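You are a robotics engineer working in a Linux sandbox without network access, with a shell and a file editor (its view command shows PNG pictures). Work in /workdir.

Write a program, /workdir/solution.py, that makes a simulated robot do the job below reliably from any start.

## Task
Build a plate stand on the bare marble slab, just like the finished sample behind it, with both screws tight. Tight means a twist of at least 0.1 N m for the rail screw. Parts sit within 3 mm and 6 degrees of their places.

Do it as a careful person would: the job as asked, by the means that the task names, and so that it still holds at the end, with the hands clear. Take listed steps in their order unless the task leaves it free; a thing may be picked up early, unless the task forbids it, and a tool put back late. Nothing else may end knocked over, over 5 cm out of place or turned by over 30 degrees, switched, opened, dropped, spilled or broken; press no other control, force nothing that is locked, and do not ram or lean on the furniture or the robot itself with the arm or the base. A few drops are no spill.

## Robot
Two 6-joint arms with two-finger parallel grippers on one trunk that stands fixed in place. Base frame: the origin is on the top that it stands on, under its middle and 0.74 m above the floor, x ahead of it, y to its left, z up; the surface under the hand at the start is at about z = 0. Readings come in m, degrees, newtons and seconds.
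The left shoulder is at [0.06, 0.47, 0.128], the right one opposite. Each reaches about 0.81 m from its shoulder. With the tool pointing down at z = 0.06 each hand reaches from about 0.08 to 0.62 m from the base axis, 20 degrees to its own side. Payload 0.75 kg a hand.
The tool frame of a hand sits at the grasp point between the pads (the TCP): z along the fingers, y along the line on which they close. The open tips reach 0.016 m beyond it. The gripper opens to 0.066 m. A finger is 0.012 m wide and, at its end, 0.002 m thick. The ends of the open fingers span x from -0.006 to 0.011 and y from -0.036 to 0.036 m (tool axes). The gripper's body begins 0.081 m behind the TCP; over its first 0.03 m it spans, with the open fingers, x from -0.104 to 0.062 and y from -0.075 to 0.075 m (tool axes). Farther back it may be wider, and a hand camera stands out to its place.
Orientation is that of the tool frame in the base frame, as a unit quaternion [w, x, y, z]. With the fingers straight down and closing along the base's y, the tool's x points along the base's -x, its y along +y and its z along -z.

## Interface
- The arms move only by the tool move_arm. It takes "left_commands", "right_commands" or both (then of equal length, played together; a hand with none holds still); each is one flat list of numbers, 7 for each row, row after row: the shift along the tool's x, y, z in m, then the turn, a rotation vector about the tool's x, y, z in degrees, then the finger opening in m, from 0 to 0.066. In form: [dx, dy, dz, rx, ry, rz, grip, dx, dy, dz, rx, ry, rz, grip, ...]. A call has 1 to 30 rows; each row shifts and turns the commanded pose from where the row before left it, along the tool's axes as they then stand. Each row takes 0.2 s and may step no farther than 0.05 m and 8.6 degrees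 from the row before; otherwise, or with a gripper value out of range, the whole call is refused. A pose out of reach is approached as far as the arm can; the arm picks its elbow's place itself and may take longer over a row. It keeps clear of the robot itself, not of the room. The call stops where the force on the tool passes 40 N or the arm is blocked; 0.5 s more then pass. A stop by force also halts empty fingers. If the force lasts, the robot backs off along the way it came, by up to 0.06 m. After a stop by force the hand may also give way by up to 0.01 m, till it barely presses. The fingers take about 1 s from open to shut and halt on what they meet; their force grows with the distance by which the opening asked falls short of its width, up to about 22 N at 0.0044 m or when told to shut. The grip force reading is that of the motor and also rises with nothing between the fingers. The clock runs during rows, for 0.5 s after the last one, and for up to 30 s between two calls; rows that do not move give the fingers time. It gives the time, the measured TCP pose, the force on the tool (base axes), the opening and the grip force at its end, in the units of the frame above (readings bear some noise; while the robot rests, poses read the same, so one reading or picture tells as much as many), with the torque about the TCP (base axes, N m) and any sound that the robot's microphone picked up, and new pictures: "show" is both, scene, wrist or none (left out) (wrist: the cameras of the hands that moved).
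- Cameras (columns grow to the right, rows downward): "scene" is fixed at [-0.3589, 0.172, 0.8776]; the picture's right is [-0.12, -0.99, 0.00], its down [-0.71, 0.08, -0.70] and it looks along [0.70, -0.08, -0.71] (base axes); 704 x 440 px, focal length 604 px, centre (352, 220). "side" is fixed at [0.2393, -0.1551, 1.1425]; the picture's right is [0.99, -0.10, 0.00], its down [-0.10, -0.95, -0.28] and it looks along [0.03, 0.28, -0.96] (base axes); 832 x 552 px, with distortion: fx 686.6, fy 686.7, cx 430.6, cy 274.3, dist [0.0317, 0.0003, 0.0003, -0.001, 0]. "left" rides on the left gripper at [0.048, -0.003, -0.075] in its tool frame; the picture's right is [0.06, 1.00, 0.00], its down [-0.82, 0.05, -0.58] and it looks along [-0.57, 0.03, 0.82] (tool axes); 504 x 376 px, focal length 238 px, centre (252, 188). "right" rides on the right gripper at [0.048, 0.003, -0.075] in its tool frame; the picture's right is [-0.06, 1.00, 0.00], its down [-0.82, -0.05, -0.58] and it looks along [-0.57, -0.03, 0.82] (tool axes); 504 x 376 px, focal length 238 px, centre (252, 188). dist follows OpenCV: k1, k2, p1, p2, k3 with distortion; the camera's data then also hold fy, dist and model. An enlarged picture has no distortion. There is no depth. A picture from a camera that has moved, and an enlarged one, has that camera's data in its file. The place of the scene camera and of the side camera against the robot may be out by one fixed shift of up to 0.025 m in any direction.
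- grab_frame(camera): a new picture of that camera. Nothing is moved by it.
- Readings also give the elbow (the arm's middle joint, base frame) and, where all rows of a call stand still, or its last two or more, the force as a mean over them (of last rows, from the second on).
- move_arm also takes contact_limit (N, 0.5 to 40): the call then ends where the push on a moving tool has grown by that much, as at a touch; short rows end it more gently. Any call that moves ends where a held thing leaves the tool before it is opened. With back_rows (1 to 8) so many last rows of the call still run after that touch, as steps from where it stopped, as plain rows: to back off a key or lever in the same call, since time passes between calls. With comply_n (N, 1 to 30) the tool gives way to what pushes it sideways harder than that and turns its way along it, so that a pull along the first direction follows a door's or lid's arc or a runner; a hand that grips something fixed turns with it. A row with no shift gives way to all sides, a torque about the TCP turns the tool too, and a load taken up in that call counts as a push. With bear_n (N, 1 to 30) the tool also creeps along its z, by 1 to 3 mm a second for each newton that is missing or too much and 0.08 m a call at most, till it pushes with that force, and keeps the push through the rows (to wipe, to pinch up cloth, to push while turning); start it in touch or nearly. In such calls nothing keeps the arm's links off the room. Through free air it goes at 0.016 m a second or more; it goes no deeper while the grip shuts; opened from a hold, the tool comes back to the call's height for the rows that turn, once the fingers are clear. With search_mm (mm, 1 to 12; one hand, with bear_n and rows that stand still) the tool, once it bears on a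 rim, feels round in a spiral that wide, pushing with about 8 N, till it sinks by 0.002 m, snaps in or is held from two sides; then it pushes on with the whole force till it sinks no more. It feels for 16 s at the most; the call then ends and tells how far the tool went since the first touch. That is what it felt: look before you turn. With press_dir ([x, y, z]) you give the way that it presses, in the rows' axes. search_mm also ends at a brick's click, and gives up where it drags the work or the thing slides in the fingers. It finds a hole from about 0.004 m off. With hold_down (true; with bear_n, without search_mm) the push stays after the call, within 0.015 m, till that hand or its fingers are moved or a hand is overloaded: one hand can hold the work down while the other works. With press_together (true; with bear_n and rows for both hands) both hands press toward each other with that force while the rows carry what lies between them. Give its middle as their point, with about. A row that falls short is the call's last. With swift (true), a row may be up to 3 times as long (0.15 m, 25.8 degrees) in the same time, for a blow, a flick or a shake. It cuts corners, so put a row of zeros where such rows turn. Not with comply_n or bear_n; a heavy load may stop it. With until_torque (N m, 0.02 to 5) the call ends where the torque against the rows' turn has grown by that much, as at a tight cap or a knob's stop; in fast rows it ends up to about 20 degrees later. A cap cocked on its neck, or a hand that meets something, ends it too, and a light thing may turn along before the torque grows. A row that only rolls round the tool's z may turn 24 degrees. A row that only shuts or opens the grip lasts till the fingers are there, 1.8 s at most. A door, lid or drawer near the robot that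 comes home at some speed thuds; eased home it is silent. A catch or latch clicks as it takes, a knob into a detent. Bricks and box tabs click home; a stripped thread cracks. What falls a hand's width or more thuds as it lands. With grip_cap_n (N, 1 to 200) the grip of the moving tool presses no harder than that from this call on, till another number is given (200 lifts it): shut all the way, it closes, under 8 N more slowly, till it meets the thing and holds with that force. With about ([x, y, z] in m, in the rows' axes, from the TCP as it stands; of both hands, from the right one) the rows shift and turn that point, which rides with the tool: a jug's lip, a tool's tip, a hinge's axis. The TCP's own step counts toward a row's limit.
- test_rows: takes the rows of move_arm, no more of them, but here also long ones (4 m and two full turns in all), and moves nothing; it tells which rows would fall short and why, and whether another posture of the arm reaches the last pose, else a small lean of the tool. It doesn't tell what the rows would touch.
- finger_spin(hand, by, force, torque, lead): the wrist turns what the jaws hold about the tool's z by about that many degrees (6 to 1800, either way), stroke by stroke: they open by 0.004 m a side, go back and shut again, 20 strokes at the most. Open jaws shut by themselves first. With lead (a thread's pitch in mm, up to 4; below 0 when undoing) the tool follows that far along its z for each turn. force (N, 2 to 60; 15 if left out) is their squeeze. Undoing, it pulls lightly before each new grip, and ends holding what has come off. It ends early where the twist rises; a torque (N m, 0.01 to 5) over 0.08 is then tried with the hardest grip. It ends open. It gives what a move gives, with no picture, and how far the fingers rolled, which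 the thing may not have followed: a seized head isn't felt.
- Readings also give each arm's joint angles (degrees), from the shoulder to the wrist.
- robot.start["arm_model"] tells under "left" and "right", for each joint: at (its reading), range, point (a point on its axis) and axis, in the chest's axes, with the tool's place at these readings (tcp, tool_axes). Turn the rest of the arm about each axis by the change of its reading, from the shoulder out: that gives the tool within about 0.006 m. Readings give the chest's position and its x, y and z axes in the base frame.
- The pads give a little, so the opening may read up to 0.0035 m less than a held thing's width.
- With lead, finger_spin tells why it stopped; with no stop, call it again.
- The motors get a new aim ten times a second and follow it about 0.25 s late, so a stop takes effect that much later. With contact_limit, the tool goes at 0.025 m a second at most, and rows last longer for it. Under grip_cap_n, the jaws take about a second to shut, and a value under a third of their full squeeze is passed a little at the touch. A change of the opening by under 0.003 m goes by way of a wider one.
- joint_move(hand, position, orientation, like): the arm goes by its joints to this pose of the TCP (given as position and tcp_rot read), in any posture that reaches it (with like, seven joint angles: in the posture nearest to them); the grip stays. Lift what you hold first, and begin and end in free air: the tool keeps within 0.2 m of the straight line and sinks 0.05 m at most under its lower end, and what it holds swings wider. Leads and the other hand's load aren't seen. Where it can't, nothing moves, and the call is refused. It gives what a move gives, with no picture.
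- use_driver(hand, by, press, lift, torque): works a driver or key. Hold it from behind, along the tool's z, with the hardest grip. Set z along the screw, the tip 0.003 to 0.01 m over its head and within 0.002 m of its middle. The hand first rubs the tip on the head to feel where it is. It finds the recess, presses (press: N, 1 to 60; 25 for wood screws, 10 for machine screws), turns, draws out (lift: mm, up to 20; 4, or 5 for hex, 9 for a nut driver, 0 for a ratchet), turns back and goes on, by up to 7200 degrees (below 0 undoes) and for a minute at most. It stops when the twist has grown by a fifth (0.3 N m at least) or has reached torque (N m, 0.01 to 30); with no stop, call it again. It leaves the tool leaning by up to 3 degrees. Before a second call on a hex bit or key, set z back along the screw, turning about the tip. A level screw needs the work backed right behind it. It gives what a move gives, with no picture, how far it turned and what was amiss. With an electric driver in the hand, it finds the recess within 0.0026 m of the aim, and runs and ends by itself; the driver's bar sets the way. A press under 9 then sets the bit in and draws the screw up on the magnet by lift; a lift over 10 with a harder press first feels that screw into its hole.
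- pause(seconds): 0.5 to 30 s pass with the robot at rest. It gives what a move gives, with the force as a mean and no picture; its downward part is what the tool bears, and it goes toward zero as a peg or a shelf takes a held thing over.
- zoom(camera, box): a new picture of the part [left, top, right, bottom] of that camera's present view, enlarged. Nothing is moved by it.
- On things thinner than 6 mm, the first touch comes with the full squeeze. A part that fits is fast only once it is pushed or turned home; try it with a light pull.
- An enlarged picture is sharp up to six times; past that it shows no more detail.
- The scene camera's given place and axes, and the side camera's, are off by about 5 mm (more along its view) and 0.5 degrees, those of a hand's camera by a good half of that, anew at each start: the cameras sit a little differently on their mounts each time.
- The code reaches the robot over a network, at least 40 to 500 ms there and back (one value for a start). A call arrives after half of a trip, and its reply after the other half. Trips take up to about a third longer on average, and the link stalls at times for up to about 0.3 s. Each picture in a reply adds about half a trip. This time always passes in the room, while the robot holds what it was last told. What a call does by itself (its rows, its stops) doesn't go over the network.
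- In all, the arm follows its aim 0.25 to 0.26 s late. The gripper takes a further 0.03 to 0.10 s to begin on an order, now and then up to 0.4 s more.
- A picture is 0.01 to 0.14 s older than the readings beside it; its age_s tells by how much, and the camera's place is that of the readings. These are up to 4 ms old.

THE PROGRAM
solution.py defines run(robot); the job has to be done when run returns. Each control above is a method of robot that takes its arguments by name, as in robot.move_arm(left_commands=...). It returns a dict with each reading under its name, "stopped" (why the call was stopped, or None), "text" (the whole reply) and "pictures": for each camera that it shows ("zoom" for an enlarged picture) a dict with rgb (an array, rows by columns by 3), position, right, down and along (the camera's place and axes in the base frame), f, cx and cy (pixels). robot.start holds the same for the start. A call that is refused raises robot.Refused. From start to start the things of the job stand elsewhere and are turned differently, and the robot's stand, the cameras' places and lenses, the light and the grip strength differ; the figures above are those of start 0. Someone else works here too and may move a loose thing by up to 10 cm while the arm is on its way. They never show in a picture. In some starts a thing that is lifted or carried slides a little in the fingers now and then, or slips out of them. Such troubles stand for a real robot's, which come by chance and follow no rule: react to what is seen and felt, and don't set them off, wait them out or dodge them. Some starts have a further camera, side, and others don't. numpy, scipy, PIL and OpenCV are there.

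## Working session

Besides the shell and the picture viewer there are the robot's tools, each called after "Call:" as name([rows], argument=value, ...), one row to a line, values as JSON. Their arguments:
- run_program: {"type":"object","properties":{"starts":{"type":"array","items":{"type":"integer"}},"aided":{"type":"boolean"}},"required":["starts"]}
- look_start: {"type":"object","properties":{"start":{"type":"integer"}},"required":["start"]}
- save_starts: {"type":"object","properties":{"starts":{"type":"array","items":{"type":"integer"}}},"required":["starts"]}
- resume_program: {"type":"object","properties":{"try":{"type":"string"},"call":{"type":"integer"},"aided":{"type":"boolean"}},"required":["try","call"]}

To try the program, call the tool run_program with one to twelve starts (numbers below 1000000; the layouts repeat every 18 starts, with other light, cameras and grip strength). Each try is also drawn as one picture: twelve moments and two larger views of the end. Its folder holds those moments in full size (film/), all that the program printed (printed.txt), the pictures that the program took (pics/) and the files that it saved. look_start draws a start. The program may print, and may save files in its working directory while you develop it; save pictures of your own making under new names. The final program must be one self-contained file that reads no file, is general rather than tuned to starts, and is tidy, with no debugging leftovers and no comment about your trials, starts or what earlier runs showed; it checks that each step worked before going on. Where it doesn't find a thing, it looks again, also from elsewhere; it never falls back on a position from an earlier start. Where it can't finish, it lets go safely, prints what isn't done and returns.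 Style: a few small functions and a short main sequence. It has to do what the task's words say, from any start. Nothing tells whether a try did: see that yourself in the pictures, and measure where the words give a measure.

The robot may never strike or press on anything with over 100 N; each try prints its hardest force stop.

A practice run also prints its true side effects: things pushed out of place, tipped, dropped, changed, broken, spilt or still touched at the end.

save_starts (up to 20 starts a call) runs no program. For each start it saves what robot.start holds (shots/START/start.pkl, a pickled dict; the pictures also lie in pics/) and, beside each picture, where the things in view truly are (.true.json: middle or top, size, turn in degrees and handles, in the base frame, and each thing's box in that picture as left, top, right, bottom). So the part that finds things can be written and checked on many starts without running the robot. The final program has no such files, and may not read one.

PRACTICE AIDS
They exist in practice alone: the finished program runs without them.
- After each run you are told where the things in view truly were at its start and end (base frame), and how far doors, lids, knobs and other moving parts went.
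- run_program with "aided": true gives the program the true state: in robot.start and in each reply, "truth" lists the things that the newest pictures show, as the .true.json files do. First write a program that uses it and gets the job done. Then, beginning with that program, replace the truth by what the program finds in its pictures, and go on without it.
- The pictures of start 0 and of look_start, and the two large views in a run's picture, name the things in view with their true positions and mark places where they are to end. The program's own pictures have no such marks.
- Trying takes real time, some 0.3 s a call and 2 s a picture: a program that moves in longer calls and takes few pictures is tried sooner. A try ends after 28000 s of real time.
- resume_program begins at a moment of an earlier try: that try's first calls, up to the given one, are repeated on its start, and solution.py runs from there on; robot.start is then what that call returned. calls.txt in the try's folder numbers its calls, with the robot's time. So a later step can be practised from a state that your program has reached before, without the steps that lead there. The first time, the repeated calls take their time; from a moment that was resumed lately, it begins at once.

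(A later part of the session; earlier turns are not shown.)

```bash
cd /workdir; cat src/g_driver.py src/h_job.py; cat tmp/dev.py; cat tmp/ed.py; cat tmp/build.sh
```

```text
# ---------------------------------------------------------------- running the screws down by hand

STROKE = (135, -135)  # the wrist's roll in degrees at the start and at the end of a stroke
HEAD, BESIDE = 0.004, -0.015  # the height of a screw's head, and where the rail is touched beside it
FINGERTIPS, LOOSE_GRIP = np.array([0, 0, TIP]), 0.018


def over(screw, tip, height, roll=STROKE[0], aside=0.0):
    """The pose with a tip at a height over the rail at a screw, and the wrist rolled so many degrees."""
    point = apply(screw.support.pose, (0, RAIL_END + aside, RAIL[2] + height))
    ahead = np.degrees(np.arctan2(*(point - SHOULDER)[1::-1]))
    return tool_pose(point, ahead + roll) @ pose(-tip)


def roll_to(arm, screw, tip, height, roll, push=0.0):
    tools = [over(screw, tip, height, angle) for angle in np.linspace(arm.roll, roll, 30)]
    arm.follow(tools, 3, free=False, push=push, swift=True)


def touch(arm, screw, tip, start, aside=0.0):
    """Lowers a tip from a height till it bears on something; gives its height there."""
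    for height in np.arange(start, -0.025, -0.003):
        tool = over(screw, tip, height, aside=aside)
        arm.move(tool, 0.2, free=False)
        short = arm.miss(tool, tip)[2]
        if short > 0.002:
            return height + short
    raise Trouble("the hand meets nothing at the screw")


def feel_rail(bench, screw, tip):
    """Touches the rail beside a screw with a tip; gives how much farther the tip stands out than was thought."""
    bench.travel(over(screw, tip, 0.025, aside=BESIDE), LOW if bench.held else 0.0)
    refit(bench, screw.support)
    longer = touch(bench.arm, screw, tip, 0.006, BESIDE)
    bench.arm.move(over(screw, tip, longer + 0.018, aside=BESIDE), 0.5, free=False)
    return longer


def twirl(arm, screw, tip, height):
    """One stroke of the fingers. They turn the screw above its thread, and so draw the rail into line."""
    roll_to(arm, screw, tip, height + 0.003, STROKE[0])
    arm.move(over(screw, tip, height), 0.2, free=False)
    arm.fingers(0)
    screw.support.seat = screw.support.home
    roll_to(arm, screw, tip, height, STROKE[1], push=4)
    arm.fingers(LOOSE_GRIP)


def run_down(bench, screw):
    """Turns a screw in with the fingers, till they feel that its head is nearly down on the rail."""
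    arm = bench.arm
    for _ in range(4):
        check(bench, screw.support)
        arm.grip = 0
        tip = FINGERTIPS + (0, 0, feel_rail(bench, screw, FINGERTIPS))
        arm.move(over(screw, tip, 0.017))
        head = touch(arm, screw, tip, 0.009)
        arm.move(over(screw, tip, head + 0.008), 0.5, free=False)
        arm.fingers(LOOSE_GRIP)
        if abs(head - HEAD) < 0.0015:
            screw.home = screw.seat = screw.home @ shift(z=-screw.travel)
            return
        for height in np.arange(head - 0.006, -0.002, -0.00075)[:8]:
            twirl(arm, screw, tip, max(height, -0.001))
        arm.move(over(screw, tip, 0.02, arm.roll), 0.5, free=False)
    raise Trouble("a screw does not go down")


# ---------------------------------------------------------------- the screwdriver

PRESS, TWIST = 10.0, 0.3  # its push in N, and the twist in N m that it gives a screw


def easiest(bench, options):
    """Of some lists of poses for the hand with the screwdriver, each with a cost, the one that is least trouble."""
    room, body = bench.room(), hand_points(bench.driver.gap)
    cost, tools = min(((cost + strain(room, body, tools[-1], tools), tools) for cost, tools in options),
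                      key=lambda option: option[0])
    if cost == np.inf:
        raise Trouble("there is no room to lay the screwdriver down")
    return tools


def resting_place(bench):
    """The pose of the hand that lays the screwdriver as near to where it lay as can be reached with ease."""
    driver, options = bench.driver, []
    grip = inv(driver.centre) @ shift(y=driver.slid) @ driver.grip
    for x, y, angle in product((0, -0.012, -0.024), (0, 0.012, 0.024), range(-20, 21, 4)):
        tool = shift(x, y) @ driver.home @ driver.centre @ turn(2, np.radians(angle)) @ grip
        cost = 10 * ((np.hypot(x, y) / 0.05) ** 2 + (angle / 30) ** 2)
        options.append((cost, [*approach(tool), shift(0.004, -0.004) @ tool, tool]))
    return easiest(bench, options)[-1]


def lay_down(bench, rest):
    arm, driver = bench.arm, bench.driver
    arm.move(shift(z=0.004) @ rest, 0.4, free=False)
    arm.move(rest, 0.2, free=False)
    driver.base = None
    let_go(arm, driver)


def take_driver(bench):
    """Takes up the screwdriver. If it can't be gripped straight where it lies, it is first laid more handily."""
    for _ in range(3):
        if abs(fetch(bench, bench.driver)) < np.radians(6):
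            return
        lay_down(bench, resting_place(bench))
    raise Trouble("the hand can't get a straight grip on the screwdriver")


def swing_upright(bench):
    """Swings the screwdriver in the fingers till it points along them, with its tip set against a rail."""
    arm, driver = bench.arm, bench.driver
    middle, (x, _, z) = driver.middle, driver.tip - driver.middle
    start, end = np.arctan2(-x, z), middle[0] / driver.hold

    def tool(lean, back=0.0):
        length, level = (np.interp(lean, (start - 0.25, start), ends)
                         for ends in ((driver.hold, np.hypot(x, z)), (0.027, 0.02)))
        place = (RAIL_X[1] - RAIL[0] / 2 - 0.0025 - back - length * np.sin(lean), 0.05, level + length * np.cos(lean))
        return bench.slab.pose @ tool_pose(place, 0) @ pose(-middle)

    bench.travel(tool(start, 0.025), LOW)
    arm.move(tool(start), 0.3, free=False)
    arm.follow([tool(lean) for lean in np.linspace(start, end - 0.015, 12)], 0.3, free=False)
    driver.point_at(np.array([0, 0, middle[2] + driver.hold]))
    arm.move(shift(z=0.025) @ tool(end, 0.015), 0.3, free=False)


def tip_scores(drawn, cell):
    """How much each place of a map looks like the end of a dark bar that points along x."""
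    x, y = kernel_grid(0.01, cell, 0)
    x += 0.0025
    beyond = np.hypot(np.maximum(x, 0), y) - 0.0027
    inside, outside, steps = beyond < -0.0004, abs(beyond - 0.00125) < 0.00075, []
    for side in ((x < 0) & (y < 0), (x < 0) & (y > 0), x > 0.7 * abs(y)):
        light, dark = outside & side, inside & side
        steps.append(correlate(drawn, light / light.sum() - dark / dark.sum()))
    return np.pad((np.min(steps, 0) + np.mean(steps, 0))[45:-45, 45:-45], 45)


def find_tip(bench):
    """Finds the tip in the hand: it shows at the same place against two stretches of table in front of the slab."""
    arm, driver, area, cell, maps = bench.arm, bench.driver, (-0.033, -0.033, 0.033, 0.033), 0.00025, []
    for place in (0.0, 0.08, 0.04, -0.02):
        bench.travel(bench.slab.pose @ tool_pose((-0.125, place, 0.05 + driver.tip[2]), -45), LOW)
        view = arm.zoom(arm.look(), apply(arm.pose, driver.tip))
        drawn, _ = plan(view, np.log(view.bright + 0.01) - 2 * view.vivid, driver.tip[2], area, cell, arm.pose)
        maps.append(tip_scores(drawn, cell))
        (score, tip), (rival, _) = peaks([np.min(maps[-2:], 0)], [0], area, cell, 2, 0.008)
        if len(maps) > 1 and score > max(0.6, 1.3 * rival):
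            return driver.point_at(np.r_[tip[:2, 3], driver.tip[2]])
    raise Trouble("the tip of the screwdriver is not seen")


def gauge(bench, screw):
    """Measures where the tip is in the hand: across by eye, and along the line of sight by touch."""
    driver = bench.driver
    find_tip(bench)
    longer, sight_line = feel_rail(bench, screw, driver.tip), driver.tip - bench.arm.mount[:3, 3]
    driver.point_at(driver.tip + longer * sight_line / sight_line[2])
    if abs(driver.slid) > 0.02:
        raise Trouble("the screwdriver has slid far in the fingers")


def set_in(arm, screw, tip):
    """Aims the tip well at a screw and lowers it; gives its height over the rail where it bears."""
    for _ in range(6):
        arm.move(over(screw, tip, HEAD + 0.009), 0.5)
        arm.move(over(screw, tip, HEAD + 0.003), 0.2)
        if norm(arm.miss(over(screw, tip, HEAD), tip)[:2]) < 0.0008:
            break
    return touch(arm, screw, tip, HEAD - 0.004)


def turn_home(arm, screw, tip, height):
    """One stroke of the screwdriver, in small steps; tells whether the wrist came to bear the full twist."""
    twists = [0.0]
    for roll in np.arange(*STROKE, -5):
        arm.follow([over(screw, tip, height, roll)], free=False, push=PRESS)
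        twists.append(arm.reply["left_wrist_torque"][2])
        if min(twists[-2:]) > TWIST:
            return True
    return False


def drive(bench, screw):
    """Turns a screw with the screwdriver till it is tight, measuring the tip anew for each stroke."""
    arm = bench.arm
    for count in range(10):
        gauge(bench, screw)
        tip = apply(spiral(count, 0.0005), bench.driver.tip)
        screw.tight = turn_home(arm, screw, tip, set_in(arm, screw, tip))
        arm.move(over(screw, tip, 0.015, arm.roll), 0.4, free=False)
        if screw.tight:
            return
    raise Trouble("a screw does not come tight")


def put_back(bench):
    """Swings the screwdriver back, by lowering it about its tip, and lays it down."""
    driver, rest = bench.driver, resting_place(bench)
    lying, length, slope = (rest @ inv(driver.grip))[:3, :3], driver.hold + driver.slid, np.arcsin(driver.axis[2, 2])
    arc = [pose(lying @ [0, np.cos(angle) - np.cos(slope), np.sin(angle) - np.sin(slope)] * length) @ rest
           for angle in np.linspace(np.arcsin(-driver.grip[2, 2]) + 0.05, slope + 0.015, 12)]
    arc = easiest(bench, [(100 * y, [shift(y=y) @ tool for tool in arc]) for y in np.arange(0, 0.15, 0.01)])
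    bench.travel(arc[0], LOW)
    bench.arm.follow(arc, 0.3, free=False)
    lay_down(bench, rest)


def tighten(bench):
    """Tightens the screws with the screwdriver, and puts it back."""
    driver = bench.driver
    if bench.held:
        put_back(bench)
    take_driver(bench)
    swing_upright(bench)
    for screw in bench.screws:
        if not screw.tight:
            drive(bench, screw)
    put_back(bench)
    survey(bench, [driver])
    off = to_vector(inv(driver.home @ driver.centre) @ driver.pose @ driver.centre)
    if norm(off[:3]) > 0.047 or norm(off[3:]) > np.radians(28):
        raise Trouble("the screwdriver is not back in its place")


# ---------------------------------------------------------------- the job

PARKED = tool_pose((0.31, 0.4, 0.27), -90)


def back_off(bench):
    """Gets the hand into free air after something went wrong. A part that slipped out is sought where it was."""
    arm, part = bench.arm, bench.held
    arm.fingers(arm.grip)
    if part and arm.opening < part.width / 2:
        part.base, part.seat = part.origin
    if not bench.held:
        arm.fingers(min(OPEN, max(arm.opening + 0.012, LOOSE_GRIP)))
    arm.move(within_reach(shift(z=0.03) @ arm.pose), 0.4, free=False)
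    arm.anchor()


def attempt(step, bench, *parts):
    """Does a step, and goes back over it if it did not work."""
    for count in range(6):
        try:
            if count:
                back_off(bench)
            if not bench.slab.base:
                bench.slab.settle(TABLE, levelled(find_slab(bench).pose))
            return step(bench, *parts)
        except (Trouble, bench.arm.robot.Refused) as trouble:
            print("That did not work:", trouble)
    raise Trouble("giving up")


def set_aside(bench):
    """Puts what the hand holds back where it was taken, and draws the hand clear."""
    back_off(bench)
    part = bench.held
    if part is bench.driver:
        put_back(bench)
    elif part:
        bench.travel(shift(z=0.025) @ part.taken_at, LOW)
        bench.arm.move(part.taken_at, 0.2, free=False)
        part.base, part.seat = part.origin
        let_go(bench.arm, part)
    bench.travel(PARKED, HIGH)


def build(bench):
    park_right_arm(bench.arm.robot)
    study_slab(bench)
    survey(bench, [bench.beaker, *bench.rails, bench.block])
    for part in (bench.beaker, *bench.rails):
        attempt(mount, bench, part)
    for screw in bench.screws:
        attempt(mount, bench, screw)
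        attempt(run_down, bench, screw)
    attempt(tighten, bench)
    for peg in bench.pegs:
        attempt(mount, bench, peg)
    bench.travel(PARKED, HIGH)


def run(robot):
    bench = Bench(Arm(robot))
    try:
        build(bench)
    except (Trouble, robot.Refused) as trouble:
        undone = [f"placing a {part.name}" for part in bench.parts if not part.placed]
        undone += ["tightening a screw" for screw in bench.screws if not screw.tight]
        print(f"Stopped ({trouble}). Not done:", ", ".join(undone))
        with suppress(Trouble, robot.Refused):
            set_aside(bench)


# ======== development tracing
import pickle, time, traceback
np.set_printoptions(suppress=True, linewidth=220, precision=1)
DEV = SimpleNamespace(calls=0, log=[], fits=[], states={}, trace=open('trace.txt', 'w'), truth=[], bench=None, stats=[], tag='', taps=0, first=0, stack=[])
def T(*a): print(DEV.calls, *a, file=DEV.trace, flush=True)
def mm(v): return (np.array(v) * 1000).round(1)
def vec(M): e = to_vector(M); return np.r_[e[:3] * 1000, np.degrees(e[3:])].round(1)
class Spy:
    def __init__(s, robot):
        s.r = robot; s.start = robot.start; s.Refused = robot.Refused; DEV.truth = robot.start.get('truth', [])
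    def __getattr__(s, name):
        def call(**k):
            try: r = getattr(s.r, name)(**k)
            except Exception as e:
                T('REFUSED', name, e); raise
            DEV.calls += 1
            if r.get('truth'): DEV.truth = r['truth']
            DEV.log.append((name, k, {a: b for a, b in r.items() if a != 'pictures'}))
            extra = [l for l in r['text'].split('\n') if not l.startswith(('clock', 'left_', 'right_', 'chest', 'left joints allow', 'every row'))]
            if extra: T('   !', name, ' / '.join(extra)[:260], 'F', r.get('left_ft_force'))
            return r
        return call
def nearest(part):
    c = [t for t in DEV.truth if part.name in t['name'].split()[-1]]
    if not c or not DEV.bench.slab.base or part.root.base is None: return ''
    p = apply(DEV.W, part.pose[:3, 3]); t = min(c, key=lambda t: norm(np.array(t['centre'][:2]) - p[:2]))
    return 'true %s z%s tilt %s yaw %s' % (mm(t['centre'][:2]), mm(t['foot_top_z']), t['tilt'], t['yaw'])
def save_state(b):
    things = [b.slab, b.block, *b.parts, b.driver]; a = b.arm
    code = lambda base: None if base is None else 'T' if base is TABLE else 'A' if base is a else things.index(base)
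    DEV.states[DEV.calls] = dict(arm={k: np.array(getattr(a, k)).tolist() for k in ('offsets', 'mount', 'stand', 'trim', 'aim', 'grip')}, W=DEV.W.tolist(),
                                 things=[(code(t.base), None if t.seat is None else t.seat.tolist(), {k: (v.tolist() if isinstance(v, np.ndarray) else v) for k, v in vars(t).items() if k in ('placed', 'tight', 'home', 'grip', 'pulled', 'taken_at')}) for t in things])
def wrap(name, before=None, after=None, owner=None):
    f = getattr(owner, name) if owner else globals()[name]
    def g(*a, **k):
        if before: before(*a, **k)
        DEV.stack.append(name)
        try: r = f(*a, **k)
        except Trouble as e:
            if not hasattr(e, 'told'): e.told = 1; T('TROUBLE in', name, ':', e); DEV.stats.append('!%d' % DEV.calls)
            raise
        finally: DEV.stack.pop()
        if after: after(r, *a, **k)
        return r
    setattr(owner, name, g) if owner else globals().__setitem__(name, g)
def fit_done(r, fit, view, model, guess, *a, **k):
    DEV.fits.append(dict(call=view.call, where='/'.join(DEV.stack[-2:]), edges=np.float32(model(inv(fit.placed)[:3, 3])), clear=np.packbits(view.clear) if 'refit' in DEV.stack[-1:] else None, placed=fit.placed, count=fit.count, share=fit.share, guess=inv(view.camera) @ guess))
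    DEV.last = fit
def view_made(r, view, arm, picture): view.call = DEV.calls; DEV.log[-1][2]['view'] = dict(camera=view.camera, f=view.f, centre=view.centre, mount=arm.mount, opening=arm.opening, q=arm.q)
def slab_known(r, b):
    DEV.bench = b; a = b.arm; DEV.W = np.eye(4); T('calibrated', np.degrees(a.offsets), vec(b.slab.pose), 'misfit %.2f n %d' % DEV.misfit)
def surveyed(r, b, things):
    T('survey', *['%s %s' % (t.name, vec(t.pose)[[0, 1, 5]]) for t in things])
    c = [t for t in DEV.truth if t['name'] == 'rail screw']
    if len(things) > 1 and c: DEV.W = shift(*(0.35, 0) if np.mean([t['centre'][0] for t in c]) > 0.15 else (0.25, 0.05 * (c[0]['centre'][1] > 0.14))) @ inv(b.slab.pose)
def mounting(b, part): DEV.bench = b; save_state(b); DEV.taps = 0; T('=== mount', part.name, b.parts.index(part))
def moved_arm(r, arm, tool, *a, **k):
    p = DEV.bench and DEV.bench.held
    if p and DEV.stack[-1:] == ['lower']:
        H = inv(p.support.pose @ p.home); T('     to', mm(apply(H @ tool @ p.seat, p.foot) - p.foot), 'at', mm(apply(H @ p.pose, p.foot) - p.foot), 'F', arm.reply['left_ft_force'], 'op', mm(arm.opening))
def lowered(r, arm, part, target): DEV.taps += 1; T('   lower', r, mm(part.height))
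def refitted(r, b, thing, *a):
    f = max(DEV.fits[-(3 if len(a) > 1 else 1):], key=lambda f: f['count'])
    T('   refit', thing.name, f['count'], '%.2f' % f['share'], vec(inv(f['guess']) @ f['placed']))
def inspecting(part, view): DEV.seat = part.seat
def inspected(r, part, view):
    f = max([f for f in DEV.fits if f['call'] == view.call and 'inspect' in f['where']], key=lambda f: f['count'])
    T('   in hand', r, f['count'], '%.2f' % f['share'], vec(inv(DEV.seat) @ part.seat), mm(part.seat[:3, 3]), nearest(part))
def sighted(r, part, view, *a): T('   sight', part.name, DEV.last.count, '%.2f' % DEV.last.share, vec(inv(part.home) @ part.seat if part.base is part.support else part.seat), nearest(part))
def chosen(r, b, part): T('   grip', [k for k, G in enumerate(part.grips) if G is r[1]], 'spin %.0f' % np.degrees(r[0]), 'q', np.degrees(inverse(part.pose @ turn(2, r[0]) @ r[1])))
wrap('__init__', after=fit_done, owner=Fit); wrap('__init__', after=view_made, owner=View)
wrap('calibrate', after=lambda r, arm, fits, n: setattr(DEV, 'misfit', (r[1], len(fits))))
wrap('study_slab', after=slab_known); wrap('survey', after=surveyed)
wrap('mount', mounting, lambda r, b, p: DEV.stats.append(p.name[0] + str(DEV.taps)))
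wrap('lower', after=lowered); wrap('refit', after=refitted); wrap('inspect', inspecting, inspected); wrap('sight', after=sighted); wrap('move', after=moved_arm, owner=Arm); wrap('check')
wrap('choose_grip', after=chosen)
wrap('locate')
wrap('fetch', after=lambda r, b, p: T('   holding op', mm(b.arm.opening), b.arm.reply['left_gripper_force']))
def tipped(r, b): T('   tip', mm(b.driver.tip), nearest(b.driver))
def followed(r, arm, tools, *a, **k):
    if k.get('push', 0) > 5 or (len(a) > 2 and a[2] > 5): T('     push tip', mm(arm.miss(tools[-1], DEV.bench.driver.tip)), 'z', mm(apply(arm.pose, DEV.bench.driver.tip)[2]), 'q5 %.0f' % np.degrees(arm.q[5]), 'Mz', arm.reply['left_wrist_torque'][2], 'op', mm(arm.opening))
    if k.get('push') == 4: T('     twirled', mm(arm.miss(tools[-1], FINGERTIPS)), 'q5 %.0f' % np.degrees(arm.q[5]), 'Mz', arm.reply['left_wrist_torque'][2], 'Fz', arm.reply['left_ft_force'][2], 'op', mm(arm.opening))
def step_of(name):
    def before(b, *a): DEV.bench = b; save_state(b); T('===', name)
    return before
def peaked(r, *a):
    if DEV.stack[-1:] == ['find_tip']: T('   tip scores', ['%.2f' % s for s, p in r])
wrap('touch', after=lambda r, arm, s, tip, h, aside=0: T('   touch', mm(r), 'aside', mm(aside), 'miss', mm(arm.miss(over(s, tip, r, aside=aside), tip)), nearest(s))); wrap('set_in', after=lambda *a: DEV.stats.append('+')); wrap('twirl', after=lambda *a: setattr(DEV, 'taps', DEV.taps + 1)); wrap('resting_place', after=lambda r, b: T('   rest', vec(inv(b.driver.home @ b.driver.centre) @ r @ inv(b.driver.grip) @ b.driver.centre), 'slid', mm(b.driver.slid))); wrap('gauge', after=lambda r, b, s: T('   gauged', mm(b.driver.tip))); wrap('peaks', after=peaked); wrap('find_tip', after=tipped); wrap('follow', after=followed, owner=Arm)
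wrap('run_down', lambda b, s: (step_of('run_down')(b), setattr(DEV, 'taps', 0)), lambda r, b, s: DEV.stats.append('w%d' % DEV.taps))
for name in ('take_driver', 'swing_upright', 'put_back', 'pull_block'): wrap(name, step_of(name))
wrap('drive', step_of('drive'), lambda r, b, s: DEV.stats.append('T'))
wrap('insert'); wrap('back_off')
real_run = run
def resumed(robot):
    global ST; ST = STS[min(STS, key=lambda c: abs(c - robot.start['clock']))]
    arm = Arm.__new__(Arm); arm.robot, arm.anchored = robot, True
    for k, v in ST['arm'].items(): setattr(arm, k, np.array(v) if k != 'grip' else v)
    arm.take(robot.start); b = Bench(arm); things = [b.slab, b.block, *b.parts, b.driver]; DEV.W = np.array(ST['W']); DEV.bench = b
    for t, (base, seat, placed) in zip(things, ST['things']):
        t.base = None if base is None else TABLE if base == 'T' else arm if base == 'A' else things[base]
        t.seat = None if seat is None else np.array(seat); [setattr(t, k, np.array(v) if isinstance(v, list) else v) for k, v in (placed if isinstance(placed, dict) else {'placed': placed}).items()]
    return b
def run(robot):
    t0 = time.time(); robot = Spy(robot)
    try: experiment(robot) if 'experiment' in globals() else real_run(robot)
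    except Exception: T(traceback.format_exc()); print(traceback.format_exc()[-150:])
    print(' '.join(DEV.stats), '| %d calls %.0f s' % (DEV.calls, time.time() - t0))
    pickle.dump(dict(log=DEV.log, fits=DEV.fits, states=DEV.states), open('log.pkl', 'wb'))
def sub(f,a,b,n=1):
    s=open(f).read(); assert a in s,(f,a); open(f,'w').write(s.replace(a,b) if n==0 else s.replace(a,b,n))
def cut(f,a,b,new=''):
    s=open(f).read(); i=s.index(a); j=s.index(b,i) if b else len(s); open(f,'w').write(s[:i]+new+s[j:])
A,B,C,D,E,F='src/a_base.py','src/b_vision.py','src/c_things.py','src/d_motion.py','src/e_survey.py','src/f_parts.py'; G,H='src/g_driver.py','src/h_job.py'
#!/bin/bash
cd /workdir; cat src/[a-y]_*.py "$@" > solution.py; python3 -m py_compile solution.py
```

```bash
cd /workdir; ls; ls runs 2>/dev/null | tail -15; cat tmp/show.py; cat tmp/mkst.py
```

```text
__pycache__
old
pics
runs
shots
solution.py
src
start0
tmp
044_start7
044_start9
045_start7
046_start9
047_start7
048_start0
048_start1
048_start10
048_start15
048_start16
048_start17
048_start2
048_start4
048_start8
048_start9
#!/usr/bin/env python3
"""show.py RUN cols scale call[:where][@x,y,w] ... -> tmp/a.png with the best fit of each kind in these calls"""
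import sys,pickle,glob,numpy as np,cv2
exec(open('/workdir/tmp/off.py').read().split('def load(')[0])
def vec(M): e=to_vector(M); return np.r_[e[:3]*1000,np.degrees(e[3:])].round(2)
def view_of(run,d,call,base=0):
    f=sorted(glob.glob(f'/workdir/runs/{run}/pics/*_left.png')+glob.glob(f'/workdir/runs/{run}/pics/*_zoom.png'),key=lambda n:int(n.split('/')[-1].split('_')[0])); calls=[i+1 for i,l in enumerate(d['log']) if 'view' in l[2]]
    f=f[len(f)-len(calls)+calls.index(call)]
    m=d['log'][call-1][2]['view']; rgb=cv2.imread(f)[:,:,::-1]
    arm=SimpleNamespace(q=m['q'],opening=m['opening'],mount=m['mount'],pose=m['camera']@inv(m['mount'])); arm.tool_at=lambda q:arm.pose
    v=View(arm,dict(rgb=rgb,f=m['f'],cx=m['centre'][0]+.5,cy=m['centre'][1]+.5)); v.raw=rgb; return v
exec('def draw'+open('/workdir/tmp/off.py').read().split('def draw')[1].split('def commands')[0])
if __name__=='__main__':
    ims=[]; run=sys.argv[1]; k0=float(sys.argv[3])
    for a in sys.argv[4:]:
        if '/' in a: run,a=a.split('/')
        run=glob.glob(f'/workdir/runs/{run}*')[0].split('/')[-1]
        d=pickle.load(open(f'/workdir/runs/{run}/log.pkl','rb'))
        a,_,box=a.partition('@'); call,_,where=a.partition(':'); call=int(call); v=view_of(run,d,call); best={}
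        k=k0
        if box: x,y,w=map(int,box.split(',')); k=k0*504/w
        for f in d['fits']:
            if f['call']==call and where in f['where'] and f['count']>=best.get(f['where'],f)['count']: best[f['where']]=f
        im=draw(v,k=k,gamma=.85)
        c0=v.clear
        for f in best.values():
            v.clear=c0 if f.get('clear') is None else np.unpackbits(f['clear'])[:c0.size].reshape(c0.shape); im=draw(v,f['placed'],lambda e:f['edges'],k=k,im=im)
        if box: im=im[max(0,int((y-w*.373)*k)):int((y+w*.373)*k),max(0,int((x-w/2)*k)):int((x+w/2)*k)].copy()
        cv2.putText(im,run[:3]+' '+str(call),(4,16),0,.6,(0,255,255),2); ims.append(im)
    sheet(ims,int(sys.argv[2]))
import sys,pickle
out={}
for run,call in zip(sys.argv[1::2],sys.argv[2::2]):
    d=pickle.load(open(f'runs/{run}/log.pkl','rb')); S=d['states']
    call=int(call) if call!='last' else max(S)
    r=next(l[2] for l in d['log'][call-1::-1] if 'clock' in l[2]); out[r['clock']]=dict(S[call],run=run); print(run,'call',call,'clock',r['clock'],'of',sorted(S))
open('tmp/st_now.py','w').write('STS = '+repr(out)+'\n')
```

```bash
cd /workdir; awk '$1>=470 && $1<=640' runs/048_start17/trace.txt | cut -c1-170 | head -150
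```

```text
471      to [-0.7 -0.1 10. ] at [-0.5  0.1 11.5] F [-0.5, 0.2, 2.9] op 8.6
472      to [-0.7 -0.1  4.5] at [-0.3 -0.2  5.4] F [0.0, -2.0, 2.6] op 8.6
473      to [-0.7 -0.1 -1. ] at [ 0.5 -1.5  1.5] F [0.2, -0.6, 6.3] op 8.6
473    lower True 1.5
477    refit rail 35 0.85 [-0.  -0.3 -0.1  0.   0.  -0. ]
477    sight peg 56 0.81 [-0.  -0.1  1.1 -0.7  0.1  0. ] true [392. -46.] z[ 23. 128.] tilt 0 yaw 112.0
477 === mount peg 6
478    grip [1] spin 15 q [  2.8  -9.  127.   13.5  58.7 -77.4]
480    refit block 288 0.70 [-1.2 -0.4  0.3  0.  -0.   0.6]
480    sight peg 54 0.78 [24.  35.9  5.8 -0.   0.   0. ] true [347. 413.] z[  6. 111.] tilt 0 yaw 91.0
485    holding op 8.6 32.7
489    refit rail 34 0.81 [ 0.2  0.2  0.1 -0.  -0.   0.1]
489    in hand True 50 0.85 [ 0.5  0.7 -0.1  0.3 -0.2 -0. ] [23.6  0.5 87.1] true [392.  -8.] z[ 62. 167.] tilt 1 yaw 90.0
491      to [ 0. -0. 10.] at [ 1.8 -1.4 15. ] F [9.5, -11.8, 3.3] op 8.6
491    lower False 15.0
493    refit rail 35 0.88 [-0.   0.   0.1 -0.  -0.  -0.1]
493    in hand True 47 0.80 [-0.1  0.1 -0.   0.1  0.   0. ] [23.8  0.4 87.2] true [393.  -9.] z[ 52. 158.] tilt 1 yaw 90.0
495      to [-0.  0. 10.] at [ 2.5 -1.4 15. ] F [8.8, -11.7, 4.5] op 8.6
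495    lower False 15.0
497    refit rail 34 0.85 [-0.1  0.1  0.2 -0.  -0.   0.1]
497    in hand True 50 0.85 [-0.1  0.   0.   0.   0.   0. ] [23.8  0.3 87.1] true [394.  -9.] z[ 52. 158.] tilt 1 yaw 90.0
499      to [ 0.  -0.4 10. ] at [ 2.6 -1.5 14.7] F [9.0, -10.4, 5.8] op 8.6
499    lower False 14.7
501    refit rail 30 0.73 [ 0.  -0.1  0.3 -0.  -0.  -0.2]
501    in hand True 42 0.71 [-0.1  0.5 -0.   0.3  0.1 -0. ] [24.3  0.1 87. ] true [393.  -9.] z[ 53. 158.] tilt 1 yaw 90.0
503      to [ 0.3  0.4 10. ] at [ 0.6 -0.7 13.8] F [5.2, -7.9, 0.6] op 8.6
503    lower False 13.8
505    refit rail 35 0.90 [ 0.  -0.1  0.3 -0.  -0.   0.1]
505    in hand True 45 0.76 [-0.1  0.4  0.   0.2  0.1  0. ] [24.6  0.1 86.9] true [392.  -8.] z[ 50. 155.] tilt 1 yaw 90.0
507      to [-0.7 -0.1 10. ] at [ 1.7 -2.8 13.5] F [-4.6, 5.5, 4.6] op 8.6
507    lower False 13.5
509    refit rail 37 0.88 [-0.1  0.1  0.2 -0.  -0.   0. ]
509    in hand True 44 0.75 [ 0.1  1.5  0.2  1.  -0.  -0. ] [26.   0.1 86.3] true [392. -10.] z[ 53. 158.] tilt 1 yaw 92.0
511      to [ 0.7 -0.4 10. ] at [ 2.5 -2.5 14.8] F [6.8, -9.1, 8.1] op 8.6
511    lower False 14.8
513    refit rail 36 0.88 [ 0.   0.1  0.3 -0.  -0.   0. ]
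513    in hand True 52 0.88 [-0.   1.3  0.3  0.7  0.  -0. ] [27.2  0.1 85.7] true [393.  -9.] z[ 54. 159.] tilt 1 yaw 92.0
515      to [-0.2  0.9 10. ] at [-0.1 -0.1 12.8] F [9.4, -13.4, 1.1] op 8.6
515    lower False 12.8
517    refit rail 24 0.62 [-0.1 -0.1  0.3 -0.  -0.  -0. ]
517    in hand True 39 0.66 [-0.   0.8 -0.2  0.5  0.   0. ] [27.4  0.  83.6] true [392.  -7.] z[ 50. 155.] tilt 1 yaw 92.0
519      to [-0.5 -0.9 10. ] at [ 1.8 -2.2 16.5] F [6.9, -7.7, 7.1] op 8.6
519    lower False 16.5
521    refit rail 38 0.88 [-0.1 -0.2  0.1  0.  -0.   0.1]
521    in hand True 41 0.69 [-0.3  1.7 -0.2  1.3  0.2  0. ] [29.1 -0.3 83.3] true [392.  -9.] z[ 56. 161.] tilt 1 yaw 93.0
523      to [ 1.   0.4 10. ] at [ 1.9 -2.3 16.2] F [1.9, -4.1, 9.8] op 8.6
523    lower False 16.2
525    refit rail 36 0.90 [ 0.2  0.3  0.1 -0.   0.  -0.1]
525    in hand True 45 0.76 [-0.4  2.6 -0.1  1.8  0.2  0. ] [31.6 -0.7 82.7] true [393.  -9.] z[ 52. 157.] tilt 1 yaw 94.0
527      to [-1.   0.4 10. ] at [-0.5  0.9 11.9] F [7.6, -9.5, -0.2] op 8.6
528      to [-1.   0.4  4.5] at [-0.1  0.3  6.4] F [1.2, -1.7, 1.0] op 8.6
529      to [-1.   0.4 -1. ] at [-0.3 -0.1  1.7] F [0.4, -0.8, 4.4] op 8.6
529    lower True 1.7
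533    refit rail 26 0.67 [-0.2  0.1  0.2 -0.  -0.   0. ]
533    sight peg 52 0.75 [-0.1 -0.5 -0.2  0.2  0.7 -0. ] true [392.  -8.] z[ 23. 128.] tilt 0 yaw 94.0
533 === mount peg 7
534    grip [1] spin 15 q [ 10.5  -8.3 126.3  12.7  57.  -69. ]
536    refit block 222 0.70 [-1.9  0.3  0.5  0.  -0.   0.9]
536    sight peg 52 0.75 [24.   0.   6.5 -0.1  0.   0. ] true [346. 378.] z[  6. 111.] tilt 0 yaw 92.0
541    holding op 8.6 33.0
545    refit rail 38 0.86 [ 0.3 -0.2  0.2  0.  -0.   0.1]
545    in hand True 38 0.64 [ 0.2  0.4 -0.3  0.1 -0.1 -0. ] [23.5  0.2 88.4] true [392.  30.] z[ 63. 168.] tilt 1 yaw 90.0
547      to [-0.  0. 10.] at [ 1.6 -2.1 14.3] F [1.4, -2.1, 8.3] op 8.6
547    lower False 14.3
549    refit rail 39 0.89 [-0.3 -0.   0.2 -0.  -0.  -0.1]
549    in hand True 40 0.68 [-0.4  2.   0.2  1.3  0.2  0. ] [25.4 -0.2 87.7] true [392.  28.] z[ 55. 161.] tilt 1 yaw 90.0
551      to [ 0.  0. 10.] at [0.4 0.8 7.7] F [5.4, -7.2, 0.4] op 8.6
552      to [-0.   0.   4.5] at [0.2 0.5 3.9] F [-0.8, 2.7, 1.3] op 8.6
553      to [-0.  0. -1.] at [ 0.4 -0.1  0.5] F [-1.2, 1.1, 5.6] op 8.6
553    lower True 0.5
557    refit rail 48 0.80 [ 0.1  0.3  0.2  0.  -0.  -0. ]
557    sight peg 44 0.64 [ 0.5 -1.2 -0.2 -0.2 -0.  -0. ] true [392.  30.] z[ 23. 128.] tilt 0 yaw 91.0
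557 === mount peg 8
558    grip [2] spin 15 q [ 23.6  -2.6 119.1  -0.   63.5 -48.4]
560    refit block 180 0.68 [-2.1  0.5  1.   0.1 -0.1  0.3]
560    sight peg 42 0.61 [ 24.1 -36.    6.2   0.1  -0.1  -0. ] true [345. 342.] z[  6. 111.] tilt 0 yaw 92.0
565    holding op 8.6 32.9
569    refit rail 52 0.87 [ 0.3 -0.4  0.1  0.   0.   0.1]
569    in hand True 43 0.86 [-0.1 -0.4 -0.3 -0.2  0.   0. ] [ 3.2 -0.1 90.3] true [391.  67.] z[ 59. 164.] tilt 1 yaw 90.0
571      to [-0.  0. 10.] at [ 0.2 -0.5 14.2] F [9.0, -9.7, 3.5] op 8.6
571    lower False 14.2
573    refit rail 52 0.90 [ 0.1  0.   0.2  0.   0.  -0. ]
573    in hand True 43 0.86 [-0.2  0.4 -0.2  0.4  0.   0. ] [ 3.6 -0.2 90.5] true [391.  68.] z[ 52. 157.] tilt 1 yaw 90.0
575      to [-0.  0. 10.] at [ 1.2 -1.3 14.2] F [3.8, -4.2, 12.0] op 8.6
575    lower False 14.2
577    refit rail 50 0.85 [-0.   0.   0.2  0.   0.   0.1]
577    in hand True 43 0.88 [-0.1  0.4 -0.2  0.4  0.   0. ] [ 4.  -0.3 90.7] true [392.  67.] z[ 52. 157.] tilt 1 yaw 91.0
579      to [ 0.  -0.4 10. ] at [ 2.  -2.  14.4] F [3.8, -5.0, 7.4] op 8.6
579    lower False 14.4
581    refit rail 50 0.82 [-0.2 -0.2  0.1 -0.   0.  -0. ]
581    in hand True 45 0.90 [-0.3  1.4 -0.1  1.   0.1  0. ] [ 5.5 -0.6 90.7] true [393.  66.] z[ 57. 162.] tilt 0 yaw 91.0
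583      to [ 0.3  0.4 10. ] at [ 0.9 -0.5 14.1] F [7.4, -9.6, 3.8] op 8.6
583    lower False 14.1
585    refit rail 49 0.80 [-0.  -0.1  0.2  0.  -0.  -0.1]
585    in hand True 44 0.88 [ 0.   0.1  0.1  0.1  0.  -0. ] [ 5.6 -0.6 90.6] true [392.  67.] z[ 53. 158.] tilt 1 yaw 92.0
587      to [-0.7 -0.1 10. ] at [ 0.   0.2 11.5] F [0.4, -0.4, 2.8] op 8.6
588      to [-0.7 -0.1  4.5] at [0.2 0.1 5.1] F [1.4, -0.4, 3.0] op 8.6
589      to [-0.7 -0.1 -1. ] at [ 0.2 -0.1  0.7] F [0.1, 0.7, 3.5] op 8.6
589    lower True 0.7
593    refit rail 71 0.86 [-0.1  0.5  0.3  0.  -0.   0. ]
593    sight peg 53 0.77 [ 0.3 -1.3 -1.7 -0.6  0.3  0. ] true [391.  68.] z[ 23. 128.] tilt 0 yaw 92.0
593 === mount peg 9
594    grip [1] spin 60 q [ 29.1  -6.7 124.4  -0.8  50.3   2.8]
596    refit block 121 0.81 [-1.1 -0.2  0.7  0.1 -0.1 -0. ]
596    sight peg 59 0.86 [ 23.9 -71.9   6.4   0.   -0.1   0. ] true [345. 306.] z[  6. 111.] tilt 0 yaw 92.0
601    holding op 8.6 33.1
604    refit rail 36 0.84 [-0.1 -0.1  0.2  0.  -0.  -0.1]
604    in hand True 50 0.86 [-0.4  0.3 -0.5  0.   0.1  0. ] [22.9 -0.4 88.1] true [391. 107.] z[ 62. 167.] tilt 0 yaw 45.0
606      to [-0. -0. 10.] at [ 1.2 -1.5 13.9] F [-0.4, 0.4, 5.9] op 8.6
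606    lower False 13.9
608    refit rail 32 0.80 [-0.  -0.3  0.2  0.  -0.  -0. ]
608    in hand True 47 0.81 [ 0.1  1.  -0.   0.7 -0.1  0. ] [23.9 -0.3 87.9] true [391. 106.] z[ 50. 155.] tilt 1 yaw 46.0
610      to [ 0.  0. 10.] at [ 1.3 -1.5 13.8] F [2.5, -1.3, 8.8] op 8.6
610    lower False 13.8
612    refit rail 29 0.74 [-0.1  0.1  0.2  0.  -0.  -0.1]
612    in hand True 47 0.81 [ 0.1  0.9 -0.   0.7 -0.1  0. ] [24.8 -0.2 87.7] true [391. 106.] z[ 50. 155.] tilt 1 yaw 47.0
614      to [ 0.  -0.4 10. ] at [ 0.9 -1.4 13.6] F [0.4, -0.2, 7.3] op 8.6
614    lower False 13.6
616    refit rail 35 0.88 [ 0.1  0.1  0.2  0.  -0.   0.1]
616    in hand True 52 0.90 [ 0.2  0.4  0.   0.3 -0.1 -0. ] [25.2 -0.1 87.6] true [391. 105.] z[ 51. 156.] tilt 1 yaw 47.0
618      to [ 0.3  0.4 10. ] at [ 2.7 -1.4 14.9] F [2.9, -0.7, 8.6] op 8.6
618    lower False 14.9
620    refit rail 35 0.85 [-0.2 -0.4  0.2  0.  -0.  -0.1]
620    in hand True 44 0.76 [ 0.2  3.   0.3  2.1 -0.1 -0. ] [28.   0.1 86.6] true [393. 106.] z[ 53. 158.] tilt 1 yaw 47.0
622      to [-0.7 -0.1 10. ] at [-0.6 -1.3 15. ] F [-2.4, 1.7, 6.7] op 8.6
622    lower False 15.0
624    refit rail 36 0.82 [ 0.2  0.1  0.1  0.  -0.   0. ]
624    in hand True 50 0.85 [-0.1 -0.2 -0.1 -0.   0.   0. ] [27.8  0.  86.8] true [389. 104.] z[ 53. 158.] tilt 1 yaw 47.0
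626      to [ 0.7 -0.4 10. ] at [ 2.1 -2.2 14.5] F [-4.7, 3.9, 6.1] op 8.6
626    lower False 14.5
628    refit rail 36 0.88 [ 0.   0.1  0.1  0.  -0.   0. ]
628    in hand True 46 0.78 [-0.3  1.4  0.   1.   0.1  0. ] [29.2 -0.2 86.3] true [393. 104.] z[ 52. 157.] tilt 0 yaw 48.0
630      to [-0.2  0.9 10. ] at [-0.1  0.5 10.1] F [0.3, -0.5, 2.7] op 8.6
631      to [-0.2  0.9  4.5] at [0.4 0.1 4.8] F [-0.5, -0.6, 3.0] op 8.6
632      to [-0.2  0.9 -1. ] at [-0.  0. -0.] F [-0.3, 0.5, 5.3] op 8.6
632    lower True -0.0
636    refit rail 38 0.83 [-0.2 -0.   0.2  0.  -0.  -0. ]
636    sight peg 51 0.74 [ 0.4 -1.  -0.4  0.2  0.3  0. ] true [391. 106.] z[ 23. 128.] tilt 0 yaw 48.0
636 === mount peg 10
637    grip [1] spin 15 q [ -4.9 -15.3 142.2  15.   51.2 -86. ]
640    refit block 241 0.75 [-0.7  1.1  0.4 -0.2 -0.1 -0.6]
640    sight peg 37 0.88 [-23.9  72.    6.2  -0.1  -0.    0. ] true [292. 450.] z[ 6. 71.] tilt 0 yaw 91.0
```

```bash
cd /workdir; for r in runs/048_*; do echo $r $(tail -1 $r/printed.txt); done; for r in runs/04[0-7]_* runs/03[5-9]_*; do echo $r $(tail -1 $r/printed.txt | cut -c1-150); done
```

```text
runs/048_start0 b1 r2 r1 s1 w8 s1 w8 + + T + T !510 p3 p1 p1 p1 p2 p1 p7 p1 p1 p1 | 766 calls 1982 s
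runs/048_start1 b1 r1 r2 s1 w8 s1 w8 + T + T p2 p4 p1 p5 p1 p4 p1 p2 p1 p1 | 722 calls 1900 s
runs/048_start10 b1 r4 r1 s1 w8 s1 w8 + T + T p1 p3 p1 p1 p1 p5 p2 p1 p1 p1 | 673 calls 1918 s
runs/048_start15 !31 b2 r2 !203 !246 !254 !262 !270 !278 | 289 calls 795 s
runs/048_start16 b2 r5 r2 s1 w8 s1 w8 !342 !343 !359 !360 + T + T p2 p1 p1 p1 p1 p1 p3 p2 p5 p2 | 748 calls 1965 s
runs/048_start17 b1 r1 r5 s1 w8 s1 w8 + T + T p5 p10 p2 p5 p7 p7 p7 p4 p4 p8 | 847 calls 2502 s
runs/048_start2 b1 r2 r1 s1 w8 s1 w8 + + !506 + + T + T p2 p2 p1 p2 p1 p2 p4 p2 p1 p1 | 987 calls 3303 s
runs/048_start4 b1 r2 r7 s1 w8 s1 w8 + T + T p4 p1 p1 p2 p1 p7 p1 p7 p10 p2 | 773 calls 2295 s
runs/048_start8 !42 !53 !63 !69 !79 !89 | 100 calls 286 s
runs/048_start9 b1 r2 r1 s1 w8 s1 w8 + T + T p1 p3 p1 p1 p1 !575 !611 !647 !683 !719 !755 | 760 calls 1874 s
runs/040_start7 4.6 [0.2969, 0.0174, 0.1566] [64.1, 61.3, 0.0, 1.9, 0.1, 121.8, 64.0] None st axes: [[1.0, 0.0, 0.0], [0.0, 1.0, 0.0], [0.0, 0.0, 1.0]]
runs/041_start7 park 11.9 [0.5228, -0.2548, 0.2564] [25.0, 50.5, 0.0, 1.9, -0.2, 126.7, 25.0] None stops so far: 1
runs/042_start7 park 24.8 [0.4467, -0.136, 0.2535] [40.8, 50.8, 0.0, 1.9, 0.0, 126.7, 40.9]
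runs/043_start7 up 5.2 [0.441, -0.4693, 0.5373] [0.0, 14.8, 0.0, 6.5, 0.2, 115.2, 0.0]
runs/044_start6 b12 r4 r1 s1 !258 w0 s1 !362 w0 + !422 T + !448 T p5 p5 p1 p5 p1 p2 p5 p4 p2 p5 | 777 calls 2133 s
runs/044_start7 b1 r1 r1 s1 !194 w0 s1 w10 + !387 !409 !417 !451 !485 !519 !553 | 558 calls 1242 s
runs/044_start9 b1 r5 !202 r1 s1 !307 w0 s1 !415 w0 !487 !551 !614 !678 + !768 !831 | 845 calls 2390 s
runs/045_start7 + + | 156 calls 300 s
runs/046_start9 | 33 calls 84 s
runs/047_start7 !67 !75 !83 !91 !99 !107 !115 s1 !227 !235 | 270 calls 1059 s
runs/035_start9 | 478 calls 313 s
runs/036_start1 b1 r1 r1 s1 s1 !160 !161 | 161 calls 349 s
runs/036_start10 b2 r3 r1 s1 s1 !246 !335 !430 !509 !561 | 561 calls 1123 s
runs/036_start11 b2 r7 r2 s1 s2 !268 !286 !419 T !509 T !512 !514 !516 | 516 calls 1420 s
runs/036_start12 b1 r1 r1 s1 s1 !220 !442 !515 T !606 T p2 p1 p3 p1 p1 p1 p1 p1 p3 p1 | 853 calls 2235 s
runs/036_start13 b2 r1 r5 s1 s1 !201 !243 !354 T !500 T p2 p1 p1 p3 p1 p2 p7 p1 p2 p1 | 774 calls 1973 s
runs/036_start14 b1 !70 !79 r1 r3 s1 s1 !256 !353 !493 T !552 T p1 p2 p1 p1 p1 p1 p7 p2 p1 p7 | 835 calls 2002 s
runs/036_start3 b1 r7 r4 s1 s1 !270 !337 T !468 !527 T p1 p1 p1 p1 p1 p1 p1 p1 p3 p1 | 767 calls 1842 s
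runs/036_start5 !34 b1 r1 r7 s1 s1 !302 T !389 T p1 p5 p1 p1 p1 p1 p1 p1 p2 p1 | 645 calls 1537 s
runs/036_start6 !33 b1 r1 !108 r1 s1 s1 !235 !282 !329 !376 !423 | 423 calls 952 s
runs/036_start7 | 1 calls 3 s
runs/036_start8 b1 r3 r1 s1 s2 !346 T !457 !486 !512 !542 !552 | 552 calls 1469 s
runs/036_start9 | 407 calls 255 s
runs/037_start14 !45 | 45 calls 187 s
runs/038_start14 | 168 calls 514 s
runs/039_start25 3.6 [0.3321, -0.4498, 0.2553] [4.2, -15.6, 0.0, 101.4, 0.0, 95.1, 4.0] None
runs/039_start7 5.3 [0.4312, -0.1194, 0.2546] [43.4, 50.7, 0.0, 1.8, -0.2, 126.7, 43.5] None
```

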